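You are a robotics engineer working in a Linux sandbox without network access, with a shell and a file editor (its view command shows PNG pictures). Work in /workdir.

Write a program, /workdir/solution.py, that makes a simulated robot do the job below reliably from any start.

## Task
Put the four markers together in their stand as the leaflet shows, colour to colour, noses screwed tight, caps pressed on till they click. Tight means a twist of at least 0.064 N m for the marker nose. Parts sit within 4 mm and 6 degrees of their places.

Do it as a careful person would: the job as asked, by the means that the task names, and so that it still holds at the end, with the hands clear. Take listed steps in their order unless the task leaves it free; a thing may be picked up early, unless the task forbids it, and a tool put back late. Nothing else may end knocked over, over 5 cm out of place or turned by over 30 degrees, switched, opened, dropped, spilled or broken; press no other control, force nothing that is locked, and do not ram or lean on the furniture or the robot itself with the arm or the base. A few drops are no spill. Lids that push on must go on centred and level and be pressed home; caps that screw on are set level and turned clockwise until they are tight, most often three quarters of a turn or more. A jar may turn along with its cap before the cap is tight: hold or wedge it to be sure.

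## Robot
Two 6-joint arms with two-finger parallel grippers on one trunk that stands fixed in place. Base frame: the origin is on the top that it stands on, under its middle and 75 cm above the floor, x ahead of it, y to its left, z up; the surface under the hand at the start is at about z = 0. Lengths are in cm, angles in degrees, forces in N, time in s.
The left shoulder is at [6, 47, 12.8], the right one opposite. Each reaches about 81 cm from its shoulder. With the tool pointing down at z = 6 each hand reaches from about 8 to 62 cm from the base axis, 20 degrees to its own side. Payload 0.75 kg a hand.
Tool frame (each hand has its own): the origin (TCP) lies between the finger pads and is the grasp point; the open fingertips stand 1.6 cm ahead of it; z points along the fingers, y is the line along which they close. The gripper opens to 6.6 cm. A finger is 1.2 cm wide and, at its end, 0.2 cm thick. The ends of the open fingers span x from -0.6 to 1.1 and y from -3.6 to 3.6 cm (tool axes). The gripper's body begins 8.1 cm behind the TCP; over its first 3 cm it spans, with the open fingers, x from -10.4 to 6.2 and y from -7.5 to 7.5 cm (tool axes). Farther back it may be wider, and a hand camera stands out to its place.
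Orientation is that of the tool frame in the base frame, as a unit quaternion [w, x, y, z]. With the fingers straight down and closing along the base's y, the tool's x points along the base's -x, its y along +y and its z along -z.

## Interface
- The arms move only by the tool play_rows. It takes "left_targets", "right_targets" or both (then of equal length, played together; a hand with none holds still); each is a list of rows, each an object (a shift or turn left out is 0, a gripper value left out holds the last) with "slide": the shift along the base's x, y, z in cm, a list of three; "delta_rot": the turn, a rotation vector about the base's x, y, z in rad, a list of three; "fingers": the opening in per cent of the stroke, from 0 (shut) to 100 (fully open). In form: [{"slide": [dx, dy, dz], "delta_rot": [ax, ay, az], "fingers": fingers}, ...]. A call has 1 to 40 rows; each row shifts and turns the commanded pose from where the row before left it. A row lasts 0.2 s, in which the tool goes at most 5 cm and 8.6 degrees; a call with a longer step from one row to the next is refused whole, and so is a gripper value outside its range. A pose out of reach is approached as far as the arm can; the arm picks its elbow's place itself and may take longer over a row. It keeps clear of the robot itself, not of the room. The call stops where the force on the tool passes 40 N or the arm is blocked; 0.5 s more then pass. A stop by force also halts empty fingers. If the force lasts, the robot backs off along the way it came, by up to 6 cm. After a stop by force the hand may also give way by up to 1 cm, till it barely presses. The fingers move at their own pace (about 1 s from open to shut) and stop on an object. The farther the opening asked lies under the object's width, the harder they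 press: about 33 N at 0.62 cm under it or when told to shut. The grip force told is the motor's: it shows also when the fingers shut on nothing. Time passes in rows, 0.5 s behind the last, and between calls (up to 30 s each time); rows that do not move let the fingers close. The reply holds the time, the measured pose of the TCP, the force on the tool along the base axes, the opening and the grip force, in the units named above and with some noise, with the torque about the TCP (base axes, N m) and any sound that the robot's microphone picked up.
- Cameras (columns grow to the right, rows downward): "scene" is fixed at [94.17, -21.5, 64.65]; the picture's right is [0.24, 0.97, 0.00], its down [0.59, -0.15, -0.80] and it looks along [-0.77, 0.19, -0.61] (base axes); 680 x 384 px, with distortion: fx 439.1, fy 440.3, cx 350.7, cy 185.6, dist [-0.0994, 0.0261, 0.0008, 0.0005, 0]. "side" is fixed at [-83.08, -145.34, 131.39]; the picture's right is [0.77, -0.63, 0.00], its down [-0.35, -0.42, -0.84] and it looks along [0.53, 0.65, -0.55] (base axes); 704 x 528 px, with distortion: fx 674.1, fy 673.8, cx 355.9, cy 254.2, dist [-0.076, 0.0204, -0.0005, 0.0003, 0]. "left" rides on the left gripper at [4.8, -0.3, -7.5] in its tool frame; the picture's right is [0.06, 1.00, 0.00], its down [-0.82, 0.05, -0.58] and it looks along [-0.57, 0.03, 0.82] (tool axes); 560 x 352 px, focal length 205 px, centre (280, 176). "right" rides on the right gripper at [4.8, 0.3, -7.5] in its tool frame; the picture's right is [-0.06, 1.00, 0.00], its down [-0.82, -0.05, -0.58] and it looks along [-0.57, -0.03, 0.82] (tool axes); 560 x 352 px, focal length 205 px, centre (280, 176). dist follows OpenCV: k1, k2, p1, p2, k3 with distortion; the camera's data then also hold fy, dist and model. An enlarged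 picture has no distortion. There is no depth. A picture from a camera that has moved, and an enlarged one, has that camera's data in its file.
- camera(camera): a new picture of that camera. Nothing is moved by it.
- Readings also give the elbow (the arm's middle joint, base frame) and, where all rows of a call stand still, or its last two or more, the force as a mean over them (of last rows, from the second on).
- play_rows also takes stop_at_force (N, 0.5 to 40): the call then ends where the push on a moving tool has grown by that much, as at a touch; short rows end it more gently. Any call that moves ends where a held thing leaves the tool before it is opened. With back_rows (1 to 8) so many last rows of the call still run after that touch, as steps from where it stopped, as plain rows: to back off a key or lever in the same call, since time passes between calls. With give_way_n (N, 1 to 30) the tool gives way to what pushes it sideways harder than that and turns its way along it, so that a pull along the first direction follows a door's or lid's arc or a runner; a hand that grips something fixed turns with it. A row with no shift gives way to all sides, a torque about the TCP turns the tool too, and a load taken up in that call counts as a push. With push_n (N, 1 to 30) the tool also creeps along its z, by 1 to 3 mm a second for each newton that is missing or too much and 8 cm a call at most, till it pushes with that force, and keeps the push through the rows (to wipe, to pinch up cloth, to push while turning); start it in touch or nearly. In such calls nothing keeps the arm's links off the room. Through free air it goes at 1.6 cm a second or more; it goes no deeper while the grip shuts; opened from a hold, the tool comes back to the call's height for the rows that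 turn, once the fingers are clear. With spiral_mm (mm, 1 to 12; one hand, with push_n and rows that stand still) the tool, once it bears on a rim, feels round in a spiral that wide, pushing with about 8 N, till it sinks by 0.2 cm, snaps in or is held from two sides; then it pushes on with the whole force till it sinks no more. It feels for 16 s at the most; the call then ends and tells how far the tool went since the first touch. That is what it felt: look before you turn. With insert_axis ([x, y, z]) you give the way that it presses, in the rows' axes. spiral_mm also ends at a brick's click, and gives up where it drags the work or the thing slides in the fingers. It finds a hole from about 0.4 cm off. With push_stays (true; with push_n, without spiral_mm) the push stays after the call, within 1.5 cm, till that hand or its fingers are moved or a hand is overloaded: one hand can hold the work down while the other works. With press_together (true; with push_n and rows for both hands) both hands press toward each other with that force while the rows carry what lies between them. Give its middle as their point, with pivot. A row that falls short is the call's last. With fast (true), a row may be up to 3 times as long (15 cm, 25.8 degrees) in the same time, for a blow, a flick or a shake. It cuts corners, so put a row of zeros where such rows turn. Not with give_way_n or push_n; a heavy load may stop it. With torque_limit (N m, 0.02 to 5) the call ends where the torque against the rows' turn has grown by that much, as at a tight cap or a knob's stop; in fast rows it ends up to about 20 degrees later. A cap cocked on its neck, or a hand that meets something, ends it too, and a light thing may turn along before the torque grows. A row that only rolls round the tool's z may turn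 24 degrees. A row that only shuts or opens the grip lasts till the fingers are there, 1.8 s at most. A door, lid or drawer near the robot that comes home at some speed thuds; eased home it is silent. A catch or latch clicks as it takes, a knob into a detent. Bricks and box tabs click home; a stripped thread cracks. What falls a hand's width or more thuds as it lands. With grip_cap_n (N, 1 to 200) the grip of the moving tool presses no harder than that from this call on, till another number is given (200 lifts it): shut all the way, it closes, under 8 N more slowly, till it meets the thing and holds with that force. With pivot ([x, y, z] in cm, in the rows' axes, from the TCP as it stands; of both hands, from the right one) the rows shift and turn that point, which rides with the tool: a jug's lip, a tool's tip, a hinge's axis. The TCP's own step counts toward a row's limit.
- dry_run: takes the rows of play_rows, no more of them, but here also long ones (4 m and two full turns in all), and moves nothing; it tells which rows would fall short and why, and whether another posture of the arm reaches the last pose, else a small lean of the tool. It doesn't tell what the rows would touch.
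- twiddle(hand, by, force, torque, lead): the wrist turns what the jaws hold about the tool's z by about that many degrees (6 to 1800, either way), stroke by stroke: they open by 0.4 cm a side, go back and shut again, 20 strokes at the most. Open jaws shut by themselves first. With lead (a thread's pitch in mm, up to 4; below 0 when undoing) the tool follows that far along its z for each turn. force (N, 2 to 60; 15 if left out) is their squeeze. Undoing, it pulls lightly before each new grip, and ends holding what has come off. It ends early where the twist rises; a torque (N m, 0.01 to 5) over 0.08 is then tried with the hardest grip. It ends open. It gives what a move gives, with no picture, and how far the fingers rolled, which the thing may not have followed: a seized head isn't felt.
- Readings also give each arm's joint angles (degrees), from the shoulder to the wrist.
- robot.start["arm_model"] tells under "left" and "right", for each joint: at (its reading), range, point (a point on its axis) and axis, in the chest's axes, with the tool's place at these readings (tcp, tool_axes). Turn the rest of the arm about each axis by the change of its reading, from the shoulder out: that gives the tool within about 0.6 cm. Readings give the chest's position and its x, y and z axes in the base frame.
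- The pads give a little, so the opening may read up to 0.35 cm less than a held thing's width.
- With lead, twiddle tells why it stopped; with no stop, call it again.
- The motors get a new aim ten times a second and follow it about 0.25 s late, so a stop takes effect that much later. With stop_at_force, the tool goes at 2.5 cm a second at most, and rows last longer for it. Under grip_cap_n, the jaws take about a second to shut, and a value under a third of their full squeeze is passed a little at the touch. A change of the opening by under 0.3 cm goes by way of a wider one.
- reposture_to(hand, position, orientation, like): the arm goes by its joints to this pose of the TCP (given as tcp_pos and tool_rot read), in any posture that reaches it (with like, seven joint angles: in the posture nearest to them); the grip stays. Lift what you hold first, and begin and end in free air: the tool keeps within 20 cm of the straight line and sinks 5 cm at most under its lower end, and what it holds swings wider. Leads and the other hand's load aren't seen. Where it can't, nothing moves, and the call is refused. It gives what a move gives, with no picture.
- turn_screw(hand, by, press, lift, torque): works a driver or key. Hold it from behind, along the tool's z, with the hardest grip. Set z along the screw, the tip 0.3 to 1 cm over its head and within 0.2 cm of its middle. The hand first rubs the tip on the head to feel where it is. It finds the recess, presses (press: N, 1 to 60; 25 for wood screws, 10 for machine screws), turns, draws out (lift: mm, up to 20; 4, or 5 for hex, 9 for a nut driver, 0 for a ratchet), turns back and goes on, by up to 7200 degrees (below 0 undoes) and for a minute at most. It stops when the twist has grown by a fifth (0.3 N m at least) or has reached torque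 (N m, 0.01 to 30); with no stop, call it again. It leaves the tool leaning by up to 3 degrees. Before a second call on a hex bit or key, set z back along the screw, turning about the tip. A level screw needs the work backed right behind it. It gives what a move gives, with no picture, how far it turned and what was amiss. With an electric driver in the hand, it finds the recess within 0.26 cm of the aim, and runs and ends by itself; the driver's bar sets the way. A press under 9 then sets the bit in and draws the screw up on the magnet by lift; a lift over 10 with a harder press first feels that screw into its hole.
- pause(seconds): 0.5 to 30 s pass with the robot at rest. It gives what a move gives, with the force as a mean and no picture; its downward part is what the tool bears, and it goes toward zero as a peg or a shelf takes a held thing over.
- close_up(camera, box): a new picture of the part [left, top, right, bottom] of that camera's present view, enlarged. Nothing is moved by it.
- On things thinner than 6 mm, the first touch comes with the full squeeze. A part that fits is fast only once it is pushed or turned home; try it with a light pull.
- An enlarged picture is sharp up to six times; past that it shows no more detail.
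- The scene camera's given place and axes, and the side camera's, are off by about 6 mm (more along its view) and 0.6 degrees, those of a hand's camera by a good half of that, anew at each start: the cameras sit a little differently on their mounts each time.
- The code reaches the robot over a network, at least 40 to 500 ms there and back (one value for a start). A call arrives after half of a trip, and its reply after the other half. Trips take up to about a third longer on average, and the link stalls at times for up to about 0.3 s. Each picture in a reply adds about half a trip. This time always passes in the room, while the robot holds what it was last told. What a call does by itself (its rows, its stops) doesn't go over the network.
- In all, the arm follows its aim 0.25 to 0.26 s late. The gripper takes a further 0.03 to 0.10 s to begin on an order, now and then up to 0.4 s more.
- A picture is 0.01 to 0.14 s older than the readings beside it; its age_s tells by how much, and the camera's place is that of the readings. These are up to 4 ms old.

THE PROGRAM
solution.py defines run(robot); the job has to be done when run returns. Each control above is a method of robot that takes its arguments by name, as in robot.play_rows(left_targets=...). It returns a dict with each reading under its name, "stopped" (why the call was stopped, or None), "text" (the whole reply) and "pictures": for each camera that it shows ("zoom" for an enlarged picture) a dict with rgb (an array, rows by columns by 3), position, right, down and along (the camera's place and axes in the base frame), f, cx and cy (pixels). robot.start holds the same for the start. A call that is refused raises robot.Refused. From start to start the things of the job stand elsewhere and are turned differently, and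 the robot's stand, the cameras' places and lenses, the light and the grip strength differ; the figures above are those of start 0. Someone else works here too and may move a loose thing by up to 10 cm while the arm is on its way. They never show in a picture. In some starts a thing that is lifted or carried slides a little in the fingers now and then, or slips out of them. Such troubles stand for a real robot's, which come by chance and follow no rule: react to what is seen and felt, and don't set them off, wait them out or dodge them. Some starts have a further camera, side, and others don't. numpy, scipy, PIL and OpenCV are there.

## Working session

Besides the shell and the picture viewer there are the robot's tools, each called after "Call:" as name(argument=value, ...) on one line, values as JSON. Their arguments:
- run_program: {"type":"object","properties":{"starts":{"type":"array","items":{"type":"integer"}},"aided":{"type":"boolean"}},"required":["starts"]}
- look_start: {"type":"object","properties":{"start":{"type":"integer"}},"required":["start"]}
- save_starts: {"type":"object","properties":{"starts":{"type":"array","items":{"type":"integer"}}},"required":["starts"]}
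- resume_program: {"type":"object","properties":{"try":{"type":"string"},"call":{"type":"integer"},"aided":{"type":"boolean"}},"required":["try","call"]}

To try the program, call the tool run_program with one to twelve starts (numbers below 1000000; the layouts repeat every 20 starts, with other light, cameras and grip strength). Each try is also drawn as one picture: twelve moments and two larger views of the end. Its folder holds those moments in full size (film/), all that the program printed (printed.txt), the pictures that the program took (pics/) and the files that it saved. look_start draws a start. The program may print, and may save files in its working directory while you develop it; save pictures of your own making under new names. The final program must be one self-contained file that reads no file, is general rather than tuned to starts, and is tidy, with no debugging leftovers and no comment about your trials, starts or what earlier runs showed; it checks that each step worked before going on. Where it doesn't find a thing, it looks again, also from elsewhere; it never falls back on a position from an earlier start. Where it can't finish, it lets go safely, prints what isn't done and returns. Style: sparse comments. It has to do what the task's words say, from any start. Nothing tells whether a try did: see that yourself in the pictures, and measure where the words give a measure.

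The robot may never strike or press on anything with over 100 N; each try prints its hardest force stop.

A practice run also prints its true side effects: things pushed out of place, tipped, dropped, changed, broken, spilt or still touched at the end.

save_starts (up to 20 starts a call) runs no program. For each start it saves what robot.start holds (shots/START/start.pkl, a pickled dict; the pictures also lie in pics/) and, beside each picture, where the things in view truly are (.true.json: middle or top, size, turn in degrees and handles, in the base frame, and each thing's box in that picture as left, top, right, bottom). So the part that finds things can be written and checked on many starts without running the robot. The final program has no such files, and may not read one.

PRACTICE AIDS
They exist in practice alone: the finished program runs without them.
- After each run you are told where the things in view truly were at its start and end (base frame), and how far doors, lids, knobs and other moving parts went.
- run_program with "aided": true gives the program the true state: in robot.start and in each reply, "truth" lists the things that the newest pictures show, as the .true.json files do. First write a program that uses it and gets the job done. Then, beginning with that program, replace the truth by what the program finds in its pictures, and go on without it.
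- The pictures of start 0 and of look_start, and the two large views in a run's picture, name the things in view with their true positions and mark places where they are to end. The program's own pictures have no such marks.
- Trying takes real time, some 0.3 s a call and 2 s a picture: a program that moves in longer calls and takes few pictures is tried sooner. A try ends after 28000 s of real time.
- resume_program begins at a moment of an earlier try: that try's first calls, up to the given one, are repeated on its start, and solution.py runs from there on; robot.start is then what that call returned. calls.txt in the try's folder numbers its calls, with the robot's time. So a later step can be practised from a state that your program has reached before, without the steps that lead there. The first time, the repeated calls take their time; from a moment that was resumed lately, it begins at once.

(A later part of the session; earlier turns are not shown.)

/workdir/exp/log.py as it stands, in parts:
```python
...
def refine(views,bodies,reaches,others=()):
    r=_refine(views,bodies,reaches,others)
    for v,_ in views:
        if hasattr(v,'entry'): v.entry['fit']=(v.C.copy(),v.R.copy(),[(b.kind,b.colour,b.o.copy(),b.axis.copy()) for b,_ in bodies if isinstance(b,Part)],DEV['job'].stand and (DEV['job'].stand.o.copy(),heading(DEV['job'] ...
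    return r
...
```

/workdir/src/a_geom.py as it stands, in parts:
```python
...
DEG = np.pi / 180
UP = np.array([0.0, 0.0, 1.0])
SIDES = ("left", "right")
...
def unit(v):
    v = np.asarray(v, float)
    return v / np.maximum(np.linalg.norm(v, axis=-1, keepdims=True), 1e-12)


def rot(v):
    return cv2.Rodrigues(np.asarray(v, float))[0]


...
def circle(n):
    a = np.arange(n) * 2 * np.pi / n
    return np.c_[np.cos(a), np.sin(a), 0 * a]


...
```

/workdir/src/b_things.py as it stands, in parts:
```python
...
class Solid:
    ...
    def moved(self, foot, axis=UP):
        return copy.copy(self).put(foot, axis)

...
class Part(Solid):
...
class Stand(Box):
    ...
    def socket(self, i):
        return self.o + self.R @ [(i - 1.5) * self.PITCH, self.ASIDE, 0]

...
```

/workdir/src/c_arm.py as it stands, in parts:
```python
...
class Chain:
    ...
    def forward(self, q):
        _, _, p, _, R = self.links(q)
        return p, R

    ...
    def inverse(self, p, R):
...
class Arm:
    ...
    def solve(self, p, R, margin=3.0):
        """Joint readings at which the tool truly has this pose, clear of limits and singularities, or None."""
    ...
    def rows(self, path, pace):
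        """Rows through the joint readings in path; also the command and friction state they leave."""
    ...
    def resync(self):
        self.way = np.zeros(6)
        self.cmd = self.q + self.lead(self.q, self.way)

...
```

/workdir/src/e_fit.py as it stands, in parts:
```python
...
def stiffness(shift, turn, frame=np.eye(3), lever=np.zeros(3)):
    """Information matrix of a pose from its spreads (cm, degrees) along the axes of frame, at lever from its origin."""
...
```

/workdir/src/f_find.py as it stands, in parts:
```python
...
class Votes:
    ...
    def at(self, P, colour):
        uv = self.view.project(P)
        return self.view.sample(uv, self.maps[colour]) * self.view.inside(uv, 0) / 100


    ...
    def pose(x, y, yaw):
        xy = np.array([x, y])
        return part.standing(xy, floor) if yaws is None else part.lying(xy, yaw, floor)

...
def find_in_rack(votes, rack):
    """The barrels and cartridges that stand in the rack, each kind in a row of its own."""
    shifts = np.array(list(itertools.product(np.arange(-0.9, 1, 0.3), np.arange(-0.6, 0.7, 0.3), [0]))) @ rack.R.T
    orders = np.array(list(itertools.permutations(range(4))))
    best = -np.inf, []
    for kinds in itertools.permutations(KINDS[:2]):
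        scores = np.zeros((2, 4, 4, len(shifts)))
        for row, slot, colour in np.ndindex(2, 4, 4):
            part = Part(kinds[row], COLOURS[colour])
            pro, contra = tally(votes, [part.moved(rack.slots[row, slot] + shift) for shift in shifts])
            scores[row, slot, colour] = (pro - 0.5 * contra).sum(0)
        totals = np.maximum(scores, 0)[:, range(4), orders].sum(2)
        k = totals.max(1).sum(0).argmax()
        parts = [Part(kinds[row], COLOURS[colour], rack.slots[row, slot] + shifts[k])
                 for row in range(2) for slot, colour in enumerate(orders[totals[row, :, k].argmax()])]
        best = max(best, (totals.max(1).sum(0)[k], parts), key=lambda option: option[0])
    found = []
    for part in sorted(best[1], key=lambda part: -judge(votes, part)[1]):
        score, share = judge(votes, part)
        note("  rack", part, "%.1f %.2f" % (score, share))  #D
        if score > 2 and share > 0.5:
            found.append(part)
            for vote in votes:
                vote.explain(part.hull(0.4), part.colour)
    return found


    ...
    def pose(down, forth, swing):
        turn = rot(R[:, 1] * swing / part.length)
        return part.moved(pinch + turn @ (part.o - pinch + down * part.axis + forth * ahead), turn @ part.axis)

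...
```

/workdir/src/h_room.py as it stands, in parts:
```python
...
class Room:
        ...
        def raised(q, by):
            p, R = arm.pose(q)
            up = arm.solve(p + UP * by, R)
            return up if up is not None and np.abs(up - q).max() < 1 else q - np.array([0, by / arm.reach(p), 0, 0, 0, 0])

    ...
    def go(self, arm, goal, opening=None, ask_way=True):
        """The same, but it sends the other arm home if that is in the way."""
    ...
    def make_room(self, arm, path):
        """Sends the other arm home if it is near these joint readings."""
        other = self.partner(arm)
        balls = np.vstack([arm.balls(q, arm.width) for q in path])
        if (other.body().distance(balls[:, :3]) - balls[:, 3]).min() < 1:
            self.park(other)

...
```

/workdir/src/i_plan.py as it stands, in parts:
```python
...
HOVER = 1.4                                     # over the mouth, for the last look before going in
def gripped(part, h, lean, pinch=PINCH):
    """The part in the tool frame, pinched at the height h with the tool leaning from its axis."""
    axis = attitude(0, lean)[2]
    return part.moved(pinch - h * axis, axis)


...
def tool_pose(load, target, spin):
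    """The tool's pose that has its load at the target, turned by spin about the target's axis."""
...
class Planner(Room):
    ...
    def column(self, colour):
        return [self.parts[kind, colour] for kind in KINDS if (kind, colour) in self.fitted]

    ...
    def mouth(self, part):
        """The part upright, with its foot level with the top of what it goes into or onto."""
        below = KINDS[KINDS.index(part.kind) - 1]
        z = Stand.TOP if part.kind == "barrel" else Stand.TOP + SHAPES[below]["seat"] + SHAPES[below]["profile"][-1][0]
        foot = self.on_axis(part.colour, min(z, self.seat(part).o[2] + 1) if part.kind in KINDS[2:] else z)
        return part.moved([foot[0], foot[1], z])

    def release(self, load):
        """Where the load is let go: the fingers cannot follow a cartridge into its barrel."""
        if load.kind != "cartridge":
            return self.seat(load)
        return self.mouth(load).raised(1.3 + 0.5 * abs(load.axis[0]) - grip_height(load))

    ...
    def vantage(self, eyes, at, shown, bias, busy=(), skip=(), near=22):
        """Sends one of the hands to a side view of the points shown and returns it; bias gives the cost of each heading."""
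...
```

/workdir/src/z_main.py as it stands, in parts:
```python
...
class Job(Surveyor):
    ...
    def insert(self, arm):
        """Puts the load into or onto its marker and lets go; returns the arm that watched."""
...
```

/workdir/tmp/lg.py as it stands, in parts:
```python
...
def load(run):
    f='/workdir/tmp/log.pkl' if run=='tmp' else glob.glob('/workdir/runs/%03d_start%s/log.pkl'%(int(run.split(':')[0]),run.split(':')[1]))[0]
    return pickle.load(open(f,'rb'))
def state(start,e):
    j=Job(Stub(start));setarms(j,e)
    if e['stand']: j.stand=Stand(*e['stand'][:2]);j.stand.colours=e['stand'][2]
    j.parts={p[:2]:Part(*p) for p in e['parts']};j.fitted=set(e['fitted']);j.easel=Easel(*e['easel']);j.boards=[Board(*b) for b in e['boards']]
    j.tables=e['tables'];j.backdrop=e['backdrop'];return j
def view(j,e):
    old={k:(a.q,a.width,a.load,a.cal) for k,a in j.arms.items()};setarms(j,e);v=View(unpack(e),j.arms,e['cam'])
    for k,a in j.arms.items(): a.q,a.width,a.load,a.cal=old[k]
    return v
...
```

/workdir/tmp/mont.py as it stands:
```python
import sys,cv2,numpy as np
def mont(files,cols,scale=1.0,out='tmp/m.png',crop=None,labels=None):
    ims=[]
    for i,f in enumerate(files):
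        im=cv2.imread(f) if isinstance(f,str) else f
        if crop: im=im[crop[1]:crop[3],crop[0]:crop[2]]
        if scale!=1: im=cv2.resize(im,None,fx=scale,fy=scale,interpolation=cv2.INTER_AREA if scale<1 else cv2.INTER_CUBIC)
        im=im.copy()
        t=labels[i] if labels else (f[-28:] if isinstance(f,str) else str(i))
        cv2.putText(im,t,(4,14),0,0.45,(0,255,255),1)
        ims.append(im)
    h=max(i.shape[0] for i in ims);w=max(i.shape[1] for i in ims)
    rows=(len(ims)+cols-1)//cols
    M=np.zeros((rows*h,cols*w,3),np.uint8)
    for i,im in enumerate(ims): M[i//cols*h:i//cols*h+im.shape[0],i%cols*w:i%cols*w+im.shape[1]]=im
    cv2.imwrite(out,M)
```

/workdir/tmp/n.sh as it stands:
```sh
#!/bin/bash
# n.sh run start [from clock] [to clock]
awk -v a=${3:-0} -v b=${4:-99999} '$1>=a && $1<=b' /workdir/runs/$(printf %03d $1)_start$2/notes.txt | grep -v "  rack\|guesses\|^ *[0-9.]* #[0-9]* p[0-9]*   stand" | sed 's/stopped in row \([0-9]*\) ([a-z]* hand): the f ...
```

View /workdir/tmp/m.png

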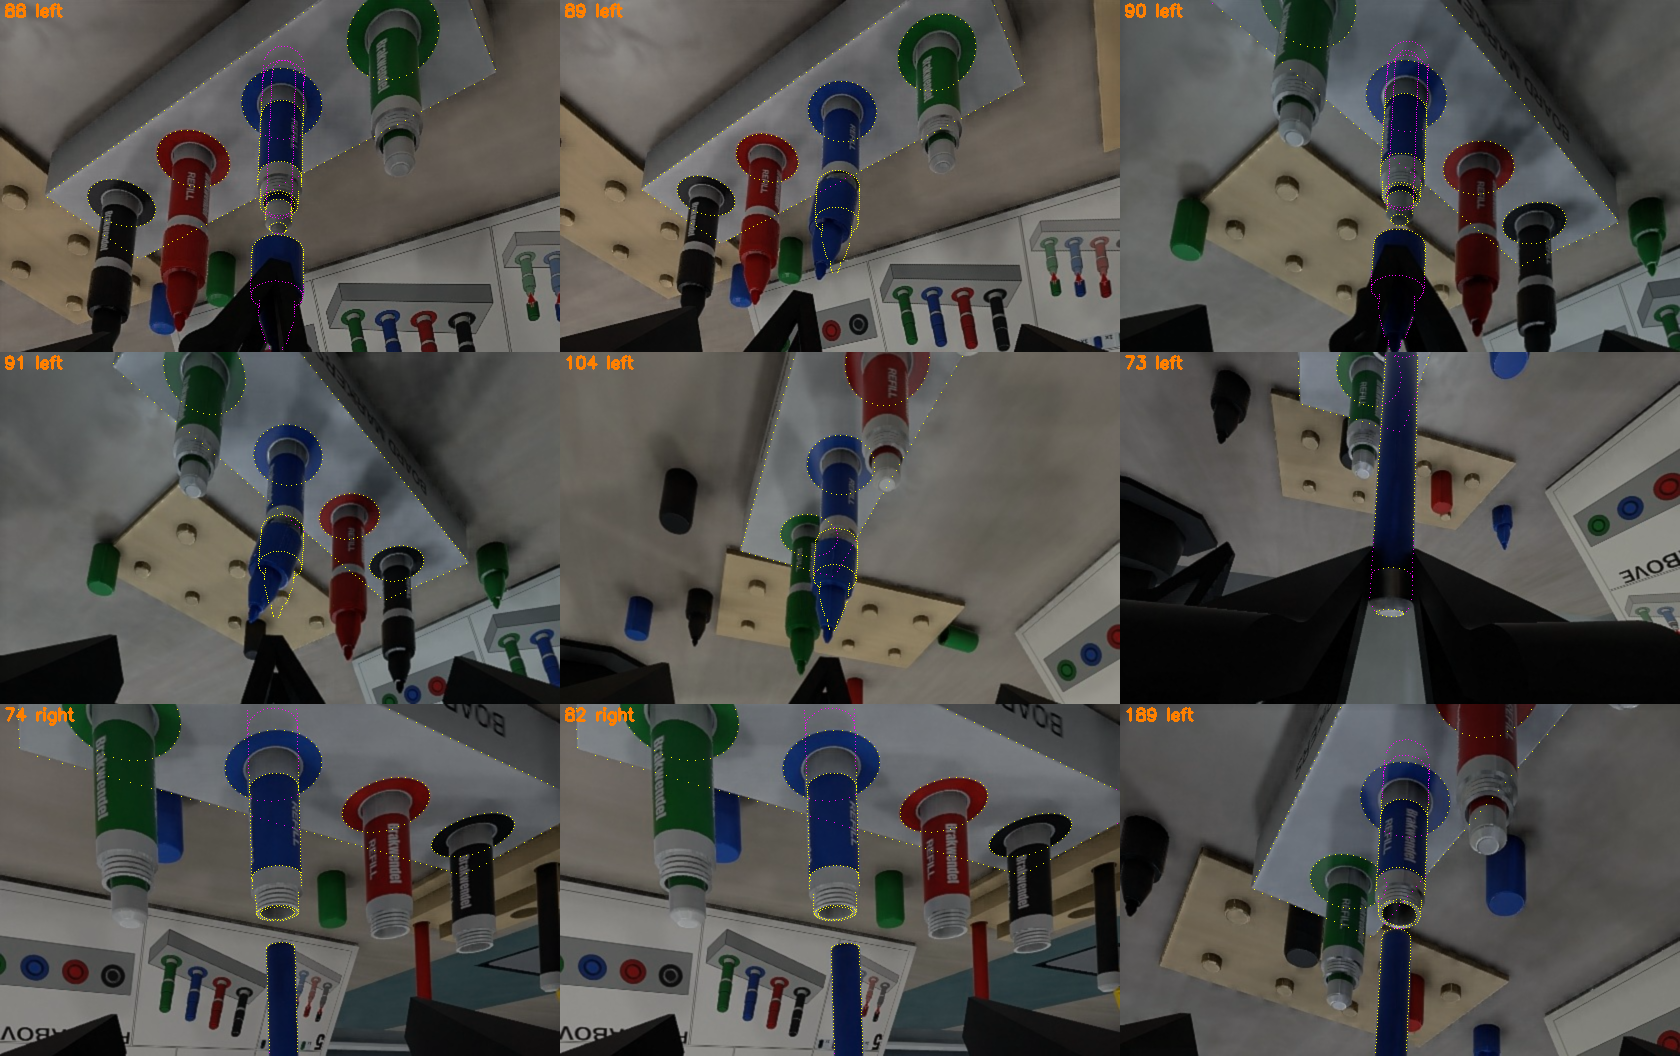

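```bash
cd /workdir && cat > tmp/d2.py <<'EOF'
from lg import *
start,log=load('18:207')
print(log[74]['truth'][:2] if log[74]['truth'] else None)
for i in list(range(68,90,2))+[126,128,185,187,189]:
    e=log[i]
    if 'fit' not in e: continue
    C,R,parts,st=e['fit'];st=Stand(*st)
    b=[Part(*p) for p in parts if p[0]=='barrel'];c=[Part(*p) for p in parts if p[0]=='cartridge']
    if not b or not c: continue
    k=e['stand'][2].index(b[0].colour)
    own=log[i-1]['fit'][0]
    print(i,e['cam'],'foot',b[0].o-st.socket(k),'top',b[0].at(9.5)-st.socket(k),'cart',c[0].o-st.socket(k),'view',unit(b[0].at(9.5)-C),'own',unit(b[0].at(9.5)-own))
EOF
timeout 100 python3 tmp/d2.py; tmp/n.sh 18 207 430 530 | cut -c1-150;  tmp/n.sh 18 207 1480 1620 | grep -A3 "pick green nose" | head; timeout 100 python3 tmp/lg.py 18:207 73 74 x2 g2
```

```text
[{'name': 'marker stand', 'centre': [33.9, -3.6, 1.9], 'size': [27.0, 8.0, 3.7], 'yaw': -89.0, 'tilt': 0, 'foot_top_z': [0.0, 3.7]}, {'name': 'marker barrel', 'centre': [34.4, 6.2, 5.5], 'size': [2.3, 2.2, 9.5], 'yaw': 120.0, 'tilt': 0, 'foot_top_z': [0.7, 10.2]}]
70 right foot [ 0.08  0.09 -3.1 ] top [0.45 0.2  6.4 ] cart [ 1.04 -0.5   9.83] view [ 0.79  0.48 -0.38] own [ 0.09 -0.44 -0.89]
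72 right foot [ 0.16  0.15 -3.18] top [0.59 0.27 6.31] cart [0.48 0.2  7.87] view [ 0.79  0.48 -0.38] own [ 0.14 -0.5  -0.86]
74 right foot [ 0.17  0.17 -3.2 ] top [0.58 0.27 6.29] cart [0.5  0.31 7.88] view [ 0.79  0.48 -0.38] own [ 0.14 -0.5  -0.86]
76 right foot [ 0.17  0.18 -3.23] top [0.62 0.29 6.26] cart [0.54 0.15 7.88] view [ 0.79  0.48 -0.38] own [ 0.13 -0.49 -0.86]
78 right foot [ 0.18  0.17 -3.21] top [0.58 0.27 6.29] cart [0.52 0.3  7.86] view [ 0.79  0.48 -0.38] own [ 0.13 -0.5  -0.85]
80 right foot [ 0.17  0.17 -3.21] top [0.58 0.27 6.28] cart [0.48 0.37 8.  ] view [ 0.79  0.48 -0.38] own [ 0.13 -0.5  -0.85]
82 right foot [ 0.19  0.15 -3.2 ] top [0.55 0.25 6.3 ] cart [0.38 0.61 7.91] view [ 0.79  0.48 -0.38] own [ 0.14 -0.52 -0.84]
84 right foot [ 0.17  0.17 -3.23] top [0.61 0.29 6.26] cart [0.46 0.04 7.98] view [ 0.79  0.48 -0.38] own [ 0.13 -0.49 -0.86]
86 right foot [ 0.17  0.15 -3.2 ] top [0.57 0.26 6.29] cart [0.82 0.06 8.3 ] view [ 0.79  0.48 -0.38] own [ 0.12 -0.49 -0.86]
185 left foot [ 0.08  0.   -3.04] top [0.33 0.2  6.46] cart [ 0.21  0.22 10.07] view [ 0.38 -0.69 -0.62] own [ 0.29  0.16 -0.94]
187 left foot [ 0.01 -0.06 -2.88] top [ 0.   -0.05  6.62] cart [0.33 0.23 8.14] view [ 0.37 -0.69 -0.63] own [ 0.28  0.15 -0.95]
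189 left foot [ 0.05 -0.13 -2.91] top [ 0.01 -0.04  6.59] cart [-0.1  -0.01  7.9 ] view [ 0.37 -0.69 -0.63] own [ 0.31  0.17 -0.94]
 433.2 #277 p62 align [0.89 0.9 0.77] agree 0.97 slid [ 0.14 -0.01 -0.02] tilt [0.26 0.85] miss [-0.08 -0.14 1.35] tool [ 0.33 -0.29 -0.06]
 438.6 #281 p62 over [ 0.16 0.14 -0.92]
 440.5 #282 p62 enter [-0.11 0.75 2.27] None [3.6, -8.6, 2.5]
 443.5 #286 p64 align [0.89 0.93 0.76] agree 0.97 slid [-0.01 0. 0. ] tilt [ 0.06 -0.08] miss [-0.02 0.08 1.22] tool [ 0.33 -0.32 -0.04]
 448.8 #290 p64 over [-0.26 -0.02 -1.24]
 450.7 #291 p64 enter [-0.5 0.47 2.05] None [2.6, -8.2, 1.6]
 453.7 #295 p66 align [0.9 0.9 0.78] agree 0.98 slid [ 0. -0.01 -0. ] tilt [ 0.22 -0.23] miss [0.19 0.2 1.22] tool [ 0.38 -0.22 -0.06]
 459.2 #299 p66 over [ 0.53 -0.95 2.6 ]
 462.4 #302 p66 over [ 0.87 -1.16 -3.77]
 466.6 #306 p66 over [ 0.23 -0.57 -3.22]
 468.9 #307 p66 enter [-0.26 -0.49 6.41] None [3.9, -9.0, 1.1]
 473.5 #308 p66 sink short 0.06 None False [0.2, -1.8, 1.2]
 476.1 #311 p67 inspect green cartridge [ 0. -0.01 0.01] [-0.03 -0.3 ] share 0.92 agree 0.00
 476.1 #311 p67 pick blue cartridge [30.4 16.9 6.1] left lean 40 spin 180
 483.9 #313 p68 sight blue cartridge [ 0.37 -0.04 -0. ] [ 0. -0. 1.] share 0.99 agree 1.00
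 487.8 #315 p68 at grip [-0.14 0.03 0.01]
 490.2 #317 p68 insert blue cartridge [35.21 -7.43 10.25] spin 285
 499.8 #322 p70 align [0.93 0.95 0.77] agree 0.99 slid [-0.12 -0.01 0.08] tilt [-0.27 0.89] miss [ 0.58 -0.7 3.28] tool [-0.02 -0.17 0.1 ]
 503.3 #325 p72 align [0.91 0.92 0.76] agree 0.99 slid [-0.01 0.02 0. ] tilt [-0.26 0.03] miss [-0.11 -0.07 1.32] tool [-0.01 -0.16 0.06]
 507.9 #328 p72 over [ 0.18 -0.1 -2.84]
 510.1 #329 p72 enter [ 0.6 -0.64 -1.5 ] STOP7 [-3.1, 5.8, -1.4]
 516.6 #335 p74 align [0.9 0.93 0.76] agree 0.99 slid [0.02 0.03 0.01] tilt [ 0.15 -0.62] miss [-0.09 0.04 1.33] tool [ 0.01 -0.14 0.09]
 520.9 #338 p74 over [ 0.76 -0.29 -2.16]
 523.3 #340 p74 over [ 0.86 -0.22 -2.77]
 526.5 #343 p74 over [ 0.08 -0.39 -4.03]
 528.7 #344 p74 enter [-0.18 0.24 0.17] STOP7 [-2.0, 3.7, -0.8]
```

View /workdir/tmp/m.png

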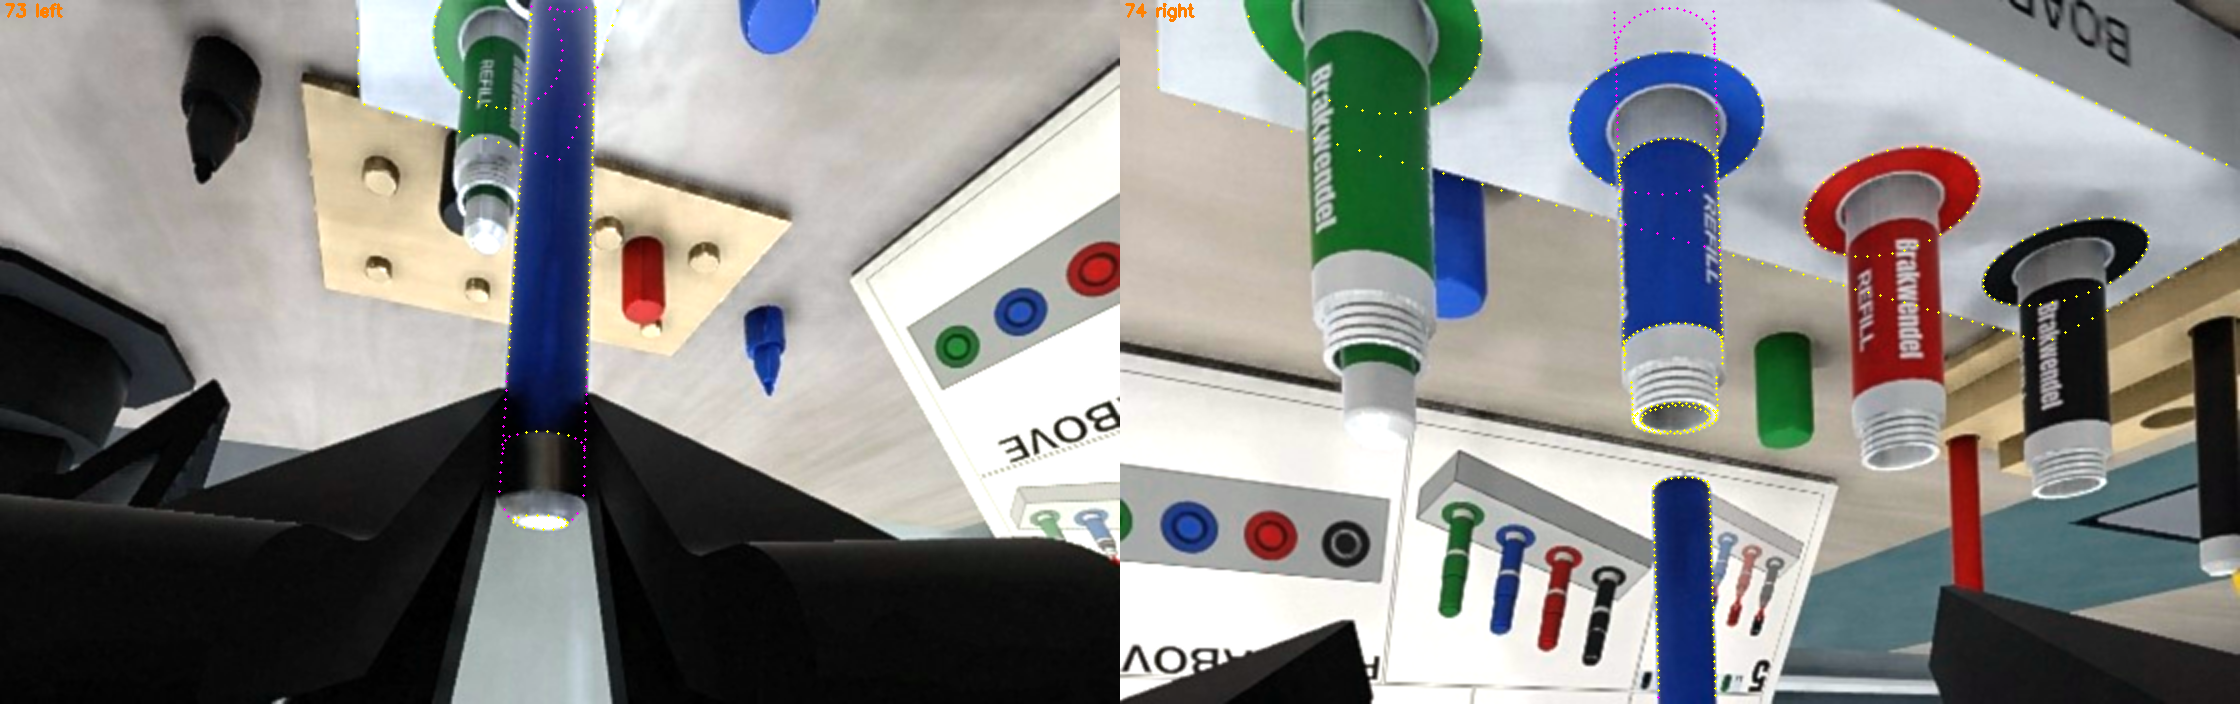

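```bash
cd /workdir && cat > tmp/d2.py <<'EOF'
from lg import *
for r in (200,202,205,207):
  start,log=load('18:%d'%r);last={}
  for i,e in enumerate(log):
    if 'fit' not in e or e['arms'][e['cam']]['load'] if e['cam'] in SIDES else True: continue
    C,R,parts,st=e['fit'];st=Stand(*st);P={p[0]:Part(*p) for p in parts}
    if set(P)=={'barrel','cartridge','nose'}:
        b=P['barrel'];k=e['stand'][2].index(b.colour)
        last[b.colour]=(r,i,b.colour,'foot',b.o-st.socket(k),'top',b.at(9.5)-st.socket(k),'cart',P['cartridge'].at(10.6)-st.socket(k),'view',unit(b.at(9.5)-C))
  for v in last.values(): print(*v)
EOF
timeout 100 python3 tmp/d2.py; grep -B3 -A3 "did not get around" runs/018_start207/notes.txt | cut -c1-200; grep -n "^ *16[4-7] \|^ *90[4-9] " runs/018_start200/calls.txt runs/018_start207/calls.txt | cut -c1-400; python3 - <<'EOF'
import sys;sys.path.insert(0,'tmp')
from mont import mont
mont([f'shots/{i}/pics/000_scene.png' for i in range(20)],4,0.72,labels=[str(i) for i in range(20)])
EOF
```

```text
200 95 green foot [ 0.19  0.23 -2.78] top [-0.06  0.04  6.71] cart [0.17 0.23 7.8 ] view [-0.65 -0.64 -0.41]
200 103 blue foot [-0.05  0.1  -2.86] top [0.03 0.01 6.64] cart [ 0.05 -0.05  7.99] view [ 0.21 -0.73 -0.65]
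200 113 red foot [-0.15 -0.03 -2.88] top [-0.05  0.    6.62] cart [0.   0.02 7.99] view [-0.39  0.66 -0.64]
200 125 black foot [ 0.01 -0.01 -2.87] top [ 0.01 -0.02  6.63] cart [ 0.01 -0.04  8.01] view [ 0.66 -0.4  -0.63]
202 72 black foot [-0.06  0.02 -2.83] top [-0.08  0.02  6.67] cart [-0.08 -0.04  8.  ] view [ 0.67 -0.39 -0.63]
202 80 red foot [-0.02  0.03 -2.86] top [-0.08  0.09  6.64] cart [-0.14  0.07  8.  ] view [-0.66 -0.64 -0.39]
202 88 blue foot [ 0.01  0.09 -2.9 ] top [-0.12  0.01  6.59] cart [-0.09 -0.04  7.98] view [ 0.65 -0.38 -0.66]
202 159 green foot [ 0.    0.03 -2.9 ] top [-0.07 -0.02  6.6 ] cart [-0.12  0.02  8.  ] view [ 0.66 -0.39 -0.65]
205 74 black foot [-0.09 -0.02 -2.91] top [-0.1  -0.01  6.59] cart [-0.13 -0.01  7.94] view [-0.01 -0.77 -0.64]
205 82 red foot [-0.04  0.03 -2.88] top [-0.03  0.1   6.62] cart [-0.09  0.09  7.97] view [-0.4  -0.66 -0.63]
205 90 blue foot [ 0.2  -0.22 -3.09] top [ 0.04 -0.02  6.41] cart [ 0.02 -0.05  7.83] view [ 0.53 -0.54 -0.65]
205 174 green foot [ 0.02  0.05 -2.87] top [0.04 0.08 6.63] cart [0.11 0.12 7.98] view [ 0.74  0.19 -0.64]
207 209 green foot [ 0.01  0.02 -2.85] top [ 0.06 -0.    6.65] cart [0.02 0.01 8.03] view [ 0.53 -0.56 -0.63]
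207 217 blue foot [-0.05 -0.08 -2.87] top [ 0.14 -0.04  6.63] cart [ 0.16 -0.04  7.99] view [-0.47 -0.78 -0.41]
207 225 red foot [ 0.03  0.02 -2.9 ] top [0.07 0.03 6.6 ] cart [0.12 0.03 7.98] view [ 0.91  0.   -0.42]
207 233 black foot [ 0.04  0.03 -2.88] top [0.06 0.01 6.62] cart [ 0.07 -0.01  7.97] view [ 0.18 -0.74 -0.65]
1376.5 #902 p190  inspect blue cartridge [ 0.    0.   -0.02] [0.36 0.24] share 0.91 agree 0.00
1376.5 #902 p190 pick green nose [22.7  -5.41  3.  ] right lean 0 spin 300
1384.4 #904 p191  sight green nose [ 0.04 -0.02  0.  ] [0.02 0.   1.  ] share 0.84 agree 0.98
1392.6 #908 p191 TROUBLE the fingers did not get around the green nose
1447.8 #942 p204 stand [33.97 -4.1   3.7 ] -89.25071516698105 0.920265780730897
1447.8 #942 p204 stock [58.55 -1.76  0.7 ] [array([38.8, 20.4,  0. ]), array([ 39.2, -27.2,   0. ])] [] []
1447.8 #942 p204 pick green nose [22.64 -5.47  3.  ] right lean 0 spin 300
runs/018_start200/calls.txt:164:164 309.4 s play_rows
runs/018_start200/calls.txt:165:165 316.3 s play_rows
runs/018_start200/calls.txt:166:166 318.5 s play_rows
runs/018_start200/calls.txt:167:167 319.6 s play_rows
runs/018_start207/calls.txt:164:164 259.6 s play_rows
runs/018_start207/calls.txt:165:165 260.9 s play_rows
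runs/018_start207/calls.txt:166:166 264.2 s play_rows
runs/018_start207/calls.txt:167:167 269.3 s play_rows
runs/018_start207/calls.txt:904:904 1384.6 s close_up
runs/018_start207/calls.txt:905:905 1386.9 s play_rows
runs/018_start207/calls.txt:906:906 1388.6 s play_rows
runs/018_start207/calls.txt:907:907 1390.3 s play_rows
runs/018_start207/calls.txt:908:908 1392.6 s play_rows
runs/018_start207/calls.txt:909:909 1393.7 s play_rows
```

View /workdir/tmp/m.png

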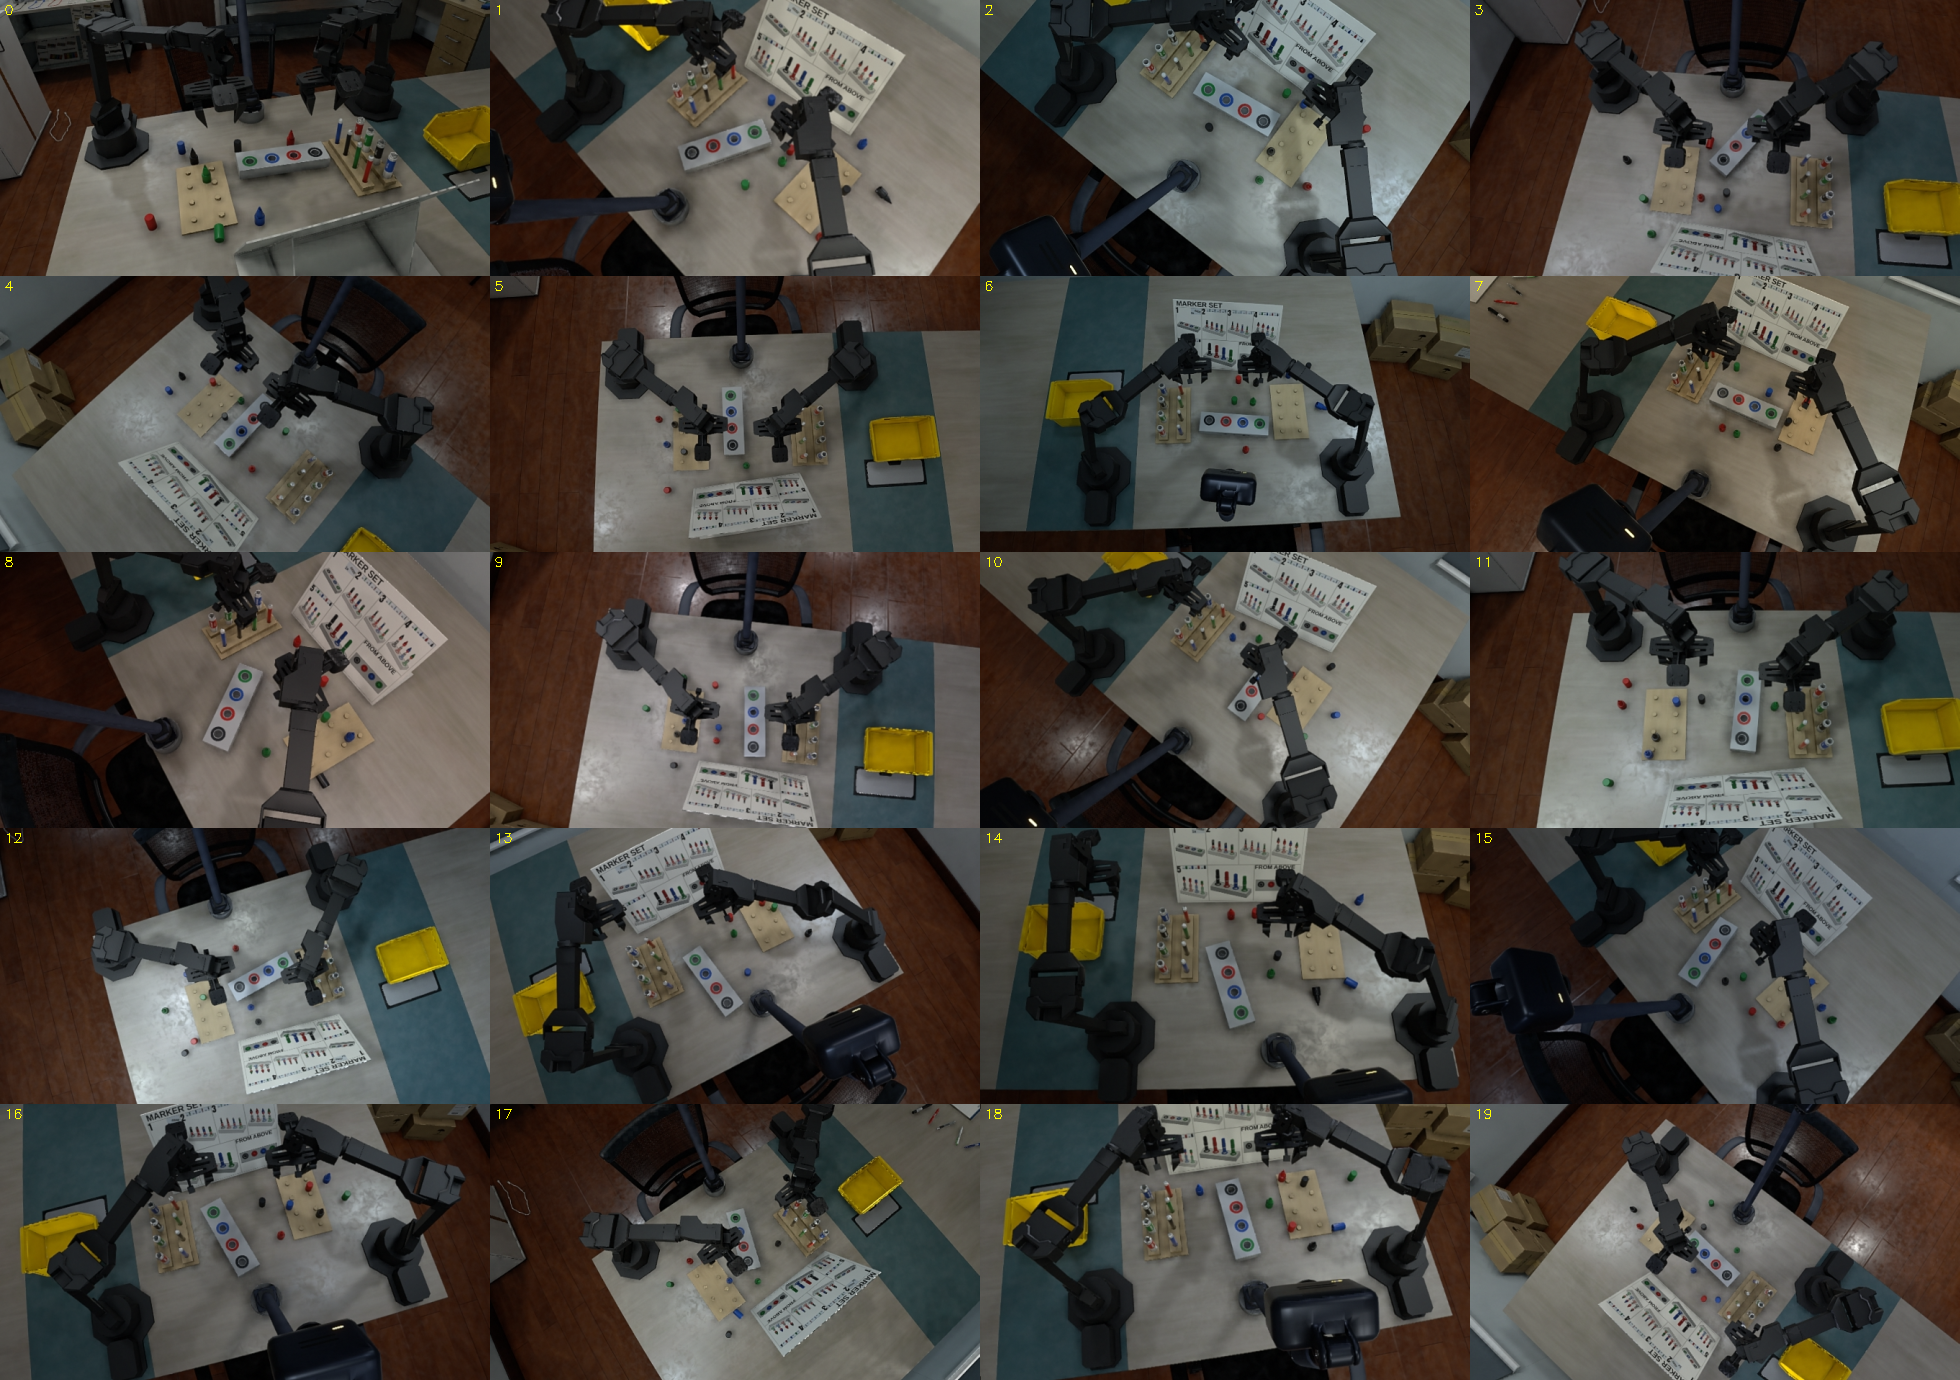

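```bash
cd /workdir && cat > tmp/d3.py <<'EOF'
from lg import *
res={}
for r in (200,202,205,207):
  start,log=load('18:%d'%r);seen=set()
  for i,e in list(enumerate(log))[::-1]:
    if 'fit' not in e or e['cam'] not in SIDES or e['arms'][e['cam']]['load']: continue
    o=log[i-1]
    if o['cam'] not in SIDES or not o['arms'][o['cam']]['load'] or o['clock']!=e['clock'] or 'fit' not in o: continue
    key=o['arms'][o['cam']]['load'][:2]
    if key in seen or key[0]=='barrel': continue
    seen.add(key);j=state(start,e);own,side=view(j,o),view(j,e)
    own.C,own.R=o['fit'][:2];side.C,side.R,parts,st=e['fit'];held=Part(*parts[0]);j.stand=Stand(*st);j.stand.colours=e['stand'][2]
    allp=[]
    for (k,c) in j.fitted:
        p=Part(k,c);j.parts[k,c]=p.moved(j.stand.socket(j.stand.colours.index(c))+UP*p.shape['seat']);allp.append(j.parts[k,c])
    col=j.column(key[1])
    for it in range(2):
        sh,cnt,H=refine([(own,stiffness(.3,.5)),(side,stiffness(.3,.5))],[(j.stand,None)]+[(p,stiffness([.1,.1,.3],.02)) for p in col],(6,4,3,3),[p for p in allp if p not in col]+[held])
    Cv=np.linalg.inv(H+np.eye(len(H))*1e-3+np.diag([1e9]*6+[0,0,0,1e9,1e9,1e9]*len(col)+[0]*14))
    txt=''
    for n,p in enumerate(col):
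        d=p.o-j.stand.socket(j.stand.colours.index(p.colour))-UP*p.shape['seat'];sd=np.sqrt(Cv[8+6*n+0,8+6*n+0])
        if cnt[n+1]>20: txt+=' %s %s sd%.3f s%.2f'%(p.kind[:3],d,sd,sh[n+1]);res.setdefault(p.kind,[]).append(np.r_[d,sd])
    print(r,i,key,txt)
for k,v in res.items(): v=np.array(v);print(k,np.median(v,0),v.std(0))
EOF
timeout 500 python3 tmp/d3.py
```

```text
200 153 ('cap', 'black')  bar [-0.03  0.01  0.11] sd0.029 s0.89 nos [-0.02 -0.01  0.09] sd0.041 s0.84
200 147 ('cap', 'red')  bar [ 0.04 -0.02  0.05] sd0.043 s0.92 nos [ 0.07 -0.02 -0.02] sd0.042 s0.83
200 141 ('cap', 'blue')  bar [-0.01  0.04  0.12] sd0.028 s0.83 nos [0.04 0.04 0.02] sd0.041 s0.86
200 135 ('cap', 'green')  bar [-0.06  0.02  0.13] sd0.156 s0.97 nos [-0.08  0.01  0.08] sd0.108 s0.86
200 125 ('nose', 'black')  bar [-0.   -0.02  0.1 ] sd0.024 s0.80 car [-0.01 -0.05  0.02] sd0.031 s0.83
200 113 ('nose', 'red')  bar [-0.1   0.01  0.05] sd0.027 s0.81 car [-0.02 -0.    0.01] sd0.043 s0.94
200 103 ('nose', 'blue')  bar [-0.02  0.06  0.13] sd0.027 s0.83 car [0.01 0.01 0.07] sd0.367 s0.79
200 95 ('nose', 'green')  bar [0.09 0.16 0.23] sd0.023 s0.83 car [-0.03 -0.01  0.06] sd0.126 s0.94
200 89 ('cartridge', 'black')  bar [0.01 0.04 0.08] sd0.045 s0.81
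200 69 ('cartridge', 'red')  bar [-0.   -0.02  0.1 ] sd0.018 s0.79
200 61 ('cartridge', 'blue')  bar [0.1  0.03 0.  ] sd0.013 s0.86
200 55 ('cartridge', 'green')  bar [ 0.05  0.09 -0.01] sd0.026 s0.81
202 285 ('cap', 'green')  bar [ 0.03 -0.02  0.13] sd0.047 s0.84 nos [ 0.03 -0.03  0.1 ] sd0.052 s0.81
202 277 ('cap', 'red')  bar [-0.03  0.08  0.12] sd0.039 s0.77 nos [-0.01 -0.03 -0.05] sd0.045 s0.71
202 271 ('cap', 'black')  bar [-0.05 -0.05  0.07] sd0.040 s0.77 nos [-0.04 -0.04  0.04] sd0.051 s0.83
202 159 ('nose', 'green')  bar [-0.01 -0.01  0.04] sd0.024 s0.85 car [-0.06  0.04 -0.01] sd0.031 s0.77
202 88 ('nose', 'blue')  bar [-0.05  0.04  0.05] sd0.026 s0.83 car [ 0.01 -0.01 -0.04] sd0.036 s0.84
202 80 ('nose', 'red')  bar [-0.04  0.08  0.13] sd0.020 s0.83 car [-0.09  0.06  0.04] sd0.125 s0.94
202 72 ('nose', 'black')  bar [-0.1   0.05  0.17] sd0.032 s0.81 car [-0.07 -0.02  0.03] sd0.207 s1.00
202 66 ('cartridge', 'green')  bar [0.   0.03 0.11] sd0.023 s0.79
202 60 ('cartridge', 'blue')  bar [-0.1   0.03  0.13] sd0.020 s0.73
202 54 ('cartridge', 'red')  bar [-0.05  0.04  0.07] sd0.015 s0.84
202 48 ('cartridge', 'black')  bar [0.   0.11 0.03] sd0.028 s0.74
205 300 ('cap', 'green')  bar [0.03 0.02 0.19] sd0.035 s0.81 nos [-0.03 -0.03  0.06] sd0.052 s0.85
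205 292 ('cap', 'red')  bar [-0.03  0.03  0.05] sd0.045 s0.55 nos [-0.03  0.01  0.1 ] sd0.038 s0.78
205 286 ('cap', 'black')  bar [-0.05 -0.04  0.04] sd0.034 s0.82 nos [-0.02 -0.06 -0.01] sd0.053 s0.87
205 174 ('nose', 'green')  bar [0.03 0.05 0.08] sd0.023 s0.85 car [0.04 0.08 0.01] sd0.032 s0.82
205 90 ('nose', 'blue')  bar [ 0.02 -0.01  0.02] sd0.031 s0.83 car [ 0.01 -0.01 -0.09] sd0.048 s0.81
205 82 ('nose', 'red')  bar [-0.01  0.1   0.1 ] sd0.028 s0.81 car [-0.08  0.1  -0.02] sd0.181 s0.92
205 74 ('nose', 'black')  bar [-0.1  -0.02  0.02] sd0.024 s0.82 car [-0.12 -0.01 -0.07] sd0.037 s0.96
205 68 ('cartridge', 'green')  bar [0.04 0.02 0.09] sd0.017 s0.85
205 62 ('cartridge', 'blue')  bar [ 0.06 -0.07  0.07] sd0.022 s0.81
205 56 ('cartridge', 'red')  bar [ 0.01 -0.03  0.08] sd0.041 s0.79
205 50 ('cartridge', 'black')  bar [-0.01  0.01  0.1 ] sd0.044 s0.77
207 261 ('cap', 'black')  bar [ 0.03 -0.04  0.04] sd0.042 s0.93 nos [ 0.05 -0.04 -0.01] sd0.052 s0.83
207 255 ('cap', 'red')  bar [-0.02 -0.    0.08] sd0.032 s0.88 nos [ 0.01 -0.03  0.04] sd0.046 s0.83
207 247 ('cap', 'blue')  bar [-0.02 -0.03  0.06] sd0.025 s0.86 nos [-0.01 -0.03  0.02] sd0.041 s0.84
207 241 ('cap', 'green')  bar [-0.08 -0.03  0.09] sd0.033 s0.90 nos [-0.08 -0.01  0.07] sd0.042 s0.81
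207 233 ('nose', 'black')  bar [0.05 0.02 0.06] sd0.020 s0.80 car [ 0.05 -0.   -0.03] sd0.027 s0.81
207 225 ('nose', 'red')  bar [0.04 0.02 0.06] sd0.013 s0.79 car [ 0.09  0.03 -0.01] sd0.018 s0.86
207 217 ('nose', 'blue')  bar [ 0.02 -0.07  0.06] sd0.018 s0.86 car [ 0.09 -0.04  0.  ] sd0.122 s0.96
207 209 ('nose', 'green')  bar [0.04 0.   0.09] sd0.028 s0.80 car [-0.02  0.05  0.04] sd0.042 s0.98
207 189 ('cartridge', 'blue')  bar [ 0.03 -0.07  0.06] sd0.022 s0.89
207 181 ('cartridge', 'black')  bar [ 0.09 -0.03  0.04] sd0.012 s0.82
207 175 ('cartridge', 'red')  bar [0.06 0.1  0.02] sd0.033 s0.80
207 66 ('cartridge', 'green')  bar [ 0.08  0.17 -0.02] sd0.067 s0.80
barrel [0.   0.02 0.08 0.03] [0.05 0.05 0.05 0.02]
nose [-0.02 -0.03  0.04  0.05] [0.04 0.02 0.05 0.02]
cartridge [-0.01 -0.    0.    0.04] [0.06 0.04 0.04 0.09]
```

```bash
cd /workdir && cat > tmp/d4.py <<'EOF'
from lg import *
from fake import Fake
start,log=load('18:200')
j=state(start,log[44]);arm,eye=j.arms['left'],j.arms['right']
print(eye.q/DEG, eye.chain.limits.T/DEG)
p=j.parts.pop(('cartridge','green'));arm.load=gripped(p,8.9,28*DEG);arm.width=1.2
spin=285*DEG;aim=j.mouth(arm.load);gap=3
busy = [arm.solve(*tool_pose(arm.load, at, spin), margin=1.0) for at in (aim.raised(gap), aim, j.release(arm.load))]
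shown = (aim.at(np.array([-1, 0.1, HOVER + 0.3]))[:, None] + 1.2 * circle(4)).reshape(-1, 3)
def follow(a):
    def f(path,**k):
        print(a.side,'path');[print('  ',q/DEG,a.pose(q)[0]) for q in [a.q]+path[::2]]
        a.resync();rows=a.rows(path,4)[0];P,R=a.chain.forward(a.cmd)
        for r in rows[:6]:
            P=P+r['slide'];R=rot(r['delta_rot'])@R;q=a.chain.inverse(P,R);print('     row',P,q/DEG)
        a.q=path[-1];return True
    return f
for a in(arm,eye): a.follow=follow(a)
j.make_room(arm,busy);j.go(arm,busy[0]);j.vantage([eye], aim.o, shown, lambda yaw: 4 * np.cos(yaw - spin) ** 2, busy, j.column(aim.colour) + [j.stand])
print(log[45]['arms']['right']['q']/DEG)
EOF
timeout 100 python3 tmp/d4.py; grep -h "out of reach" runs/018*/notes.txt | cut -c1-250
```

```text
[  2.1  -37.91 113.66   0.9   94.09 -17.5 ] [[-175. -104.    2. -175. -105. -175.]
 [ 175.   70.  178.  175.  126.  175.]]
left path
   [ 50.51  24.92  75.1  -18.1  100.48 137.7 ] [36.29 19.72 14.35]
   [ 50.51  23.8   67.29 -18.88 108.99 134.83] [36.29 19.72 19.35]
   [ 66.41  31.    37.99   3.65  81.92 -10.6 ] [28.02 -6.68 28.26]
   [ 66.41  27.    54.6    3.88  69.35 -11.55] [28.02 -6.68 23.26]
     row [36.73 19.43 18.19] [ 50.51  23.04  70.69 -18.64 104.93 136.16]
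     row [36.59 19.57 20.69] [ 50.51  22.48  66.79 -19.03 109.19 134.73]
     row [36.59 19.57 20.69] [ 50.51  22.48  66.79 -19.03 109.19 134.73]
     row [36.61 18.73 20.14] [ 50.97  23.41  66.13 -18.35 108.32 131.29]
     row [36.64 17.89 19.58] [ 51.4   24.39  65.39 -17.65 107.5  127.8 ]
     row [36.57 16.58 19.7 ] [ 52.16  24.74  64.   -16.58 106.21 120.88]
right path
   [  2.1  -37.91 113.66   0.9   94.09 -17.5 ] [ 24.53 -45.71  27.55]
   [  2.1  -90.36 113.66   0.9   94.09 -17.5 ] [  5.57 -46.25  36.5 ]
   [ 94.35 -12.31 128.94 -64.86  53.9  101.28] [ 18.25 -12.94  17.98]
     row [ 22.64 -46.08  30.24] [  2.1  -45.66 113.66   0.9   94.09 -17.5 ]
     row [ 20.23 -46.17  32.26] [  2.1  -53.15 113.66   0.9   94.09 -17.5 ]
     row [ 17.57 -46.26  33.95] [  2.1  -60.64 113.66   0.9   94.09 -17.5 ]
     row [ 14.72 -46.37  35.28] [-177.9   -55.36  113.66   -2.9   162.05  159.68]
     row [ 11.71 -46.48  36.23] [-177.9   -47.86  113.66   -2.9   162.05  159.68]
     row [  8.61 -46.59  36.78] [-177.9   -40.37  113.66   -2.9   162.05  159.68]
[  9.99 -36.91 114.89  -1.61  92.2    5.8 ]
 318.5 #166 p44     ! ["right hand out of reach, approached as far as the arm can: row 4 (row 4: the arm can't take that pose from this posture; short by 2.8 cm and 7.0 degrees)"] None
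 318.5 #166 p44 TROUBLE the right arm was stopped: out of reach
1969.9 #1051 p294     ! ["right hand out of reach, approached as far as the arm can: row 1 (row 1: the arm can't take that pose from this posture; short by 0.0 cm and 3.0 degrees)"] None
```

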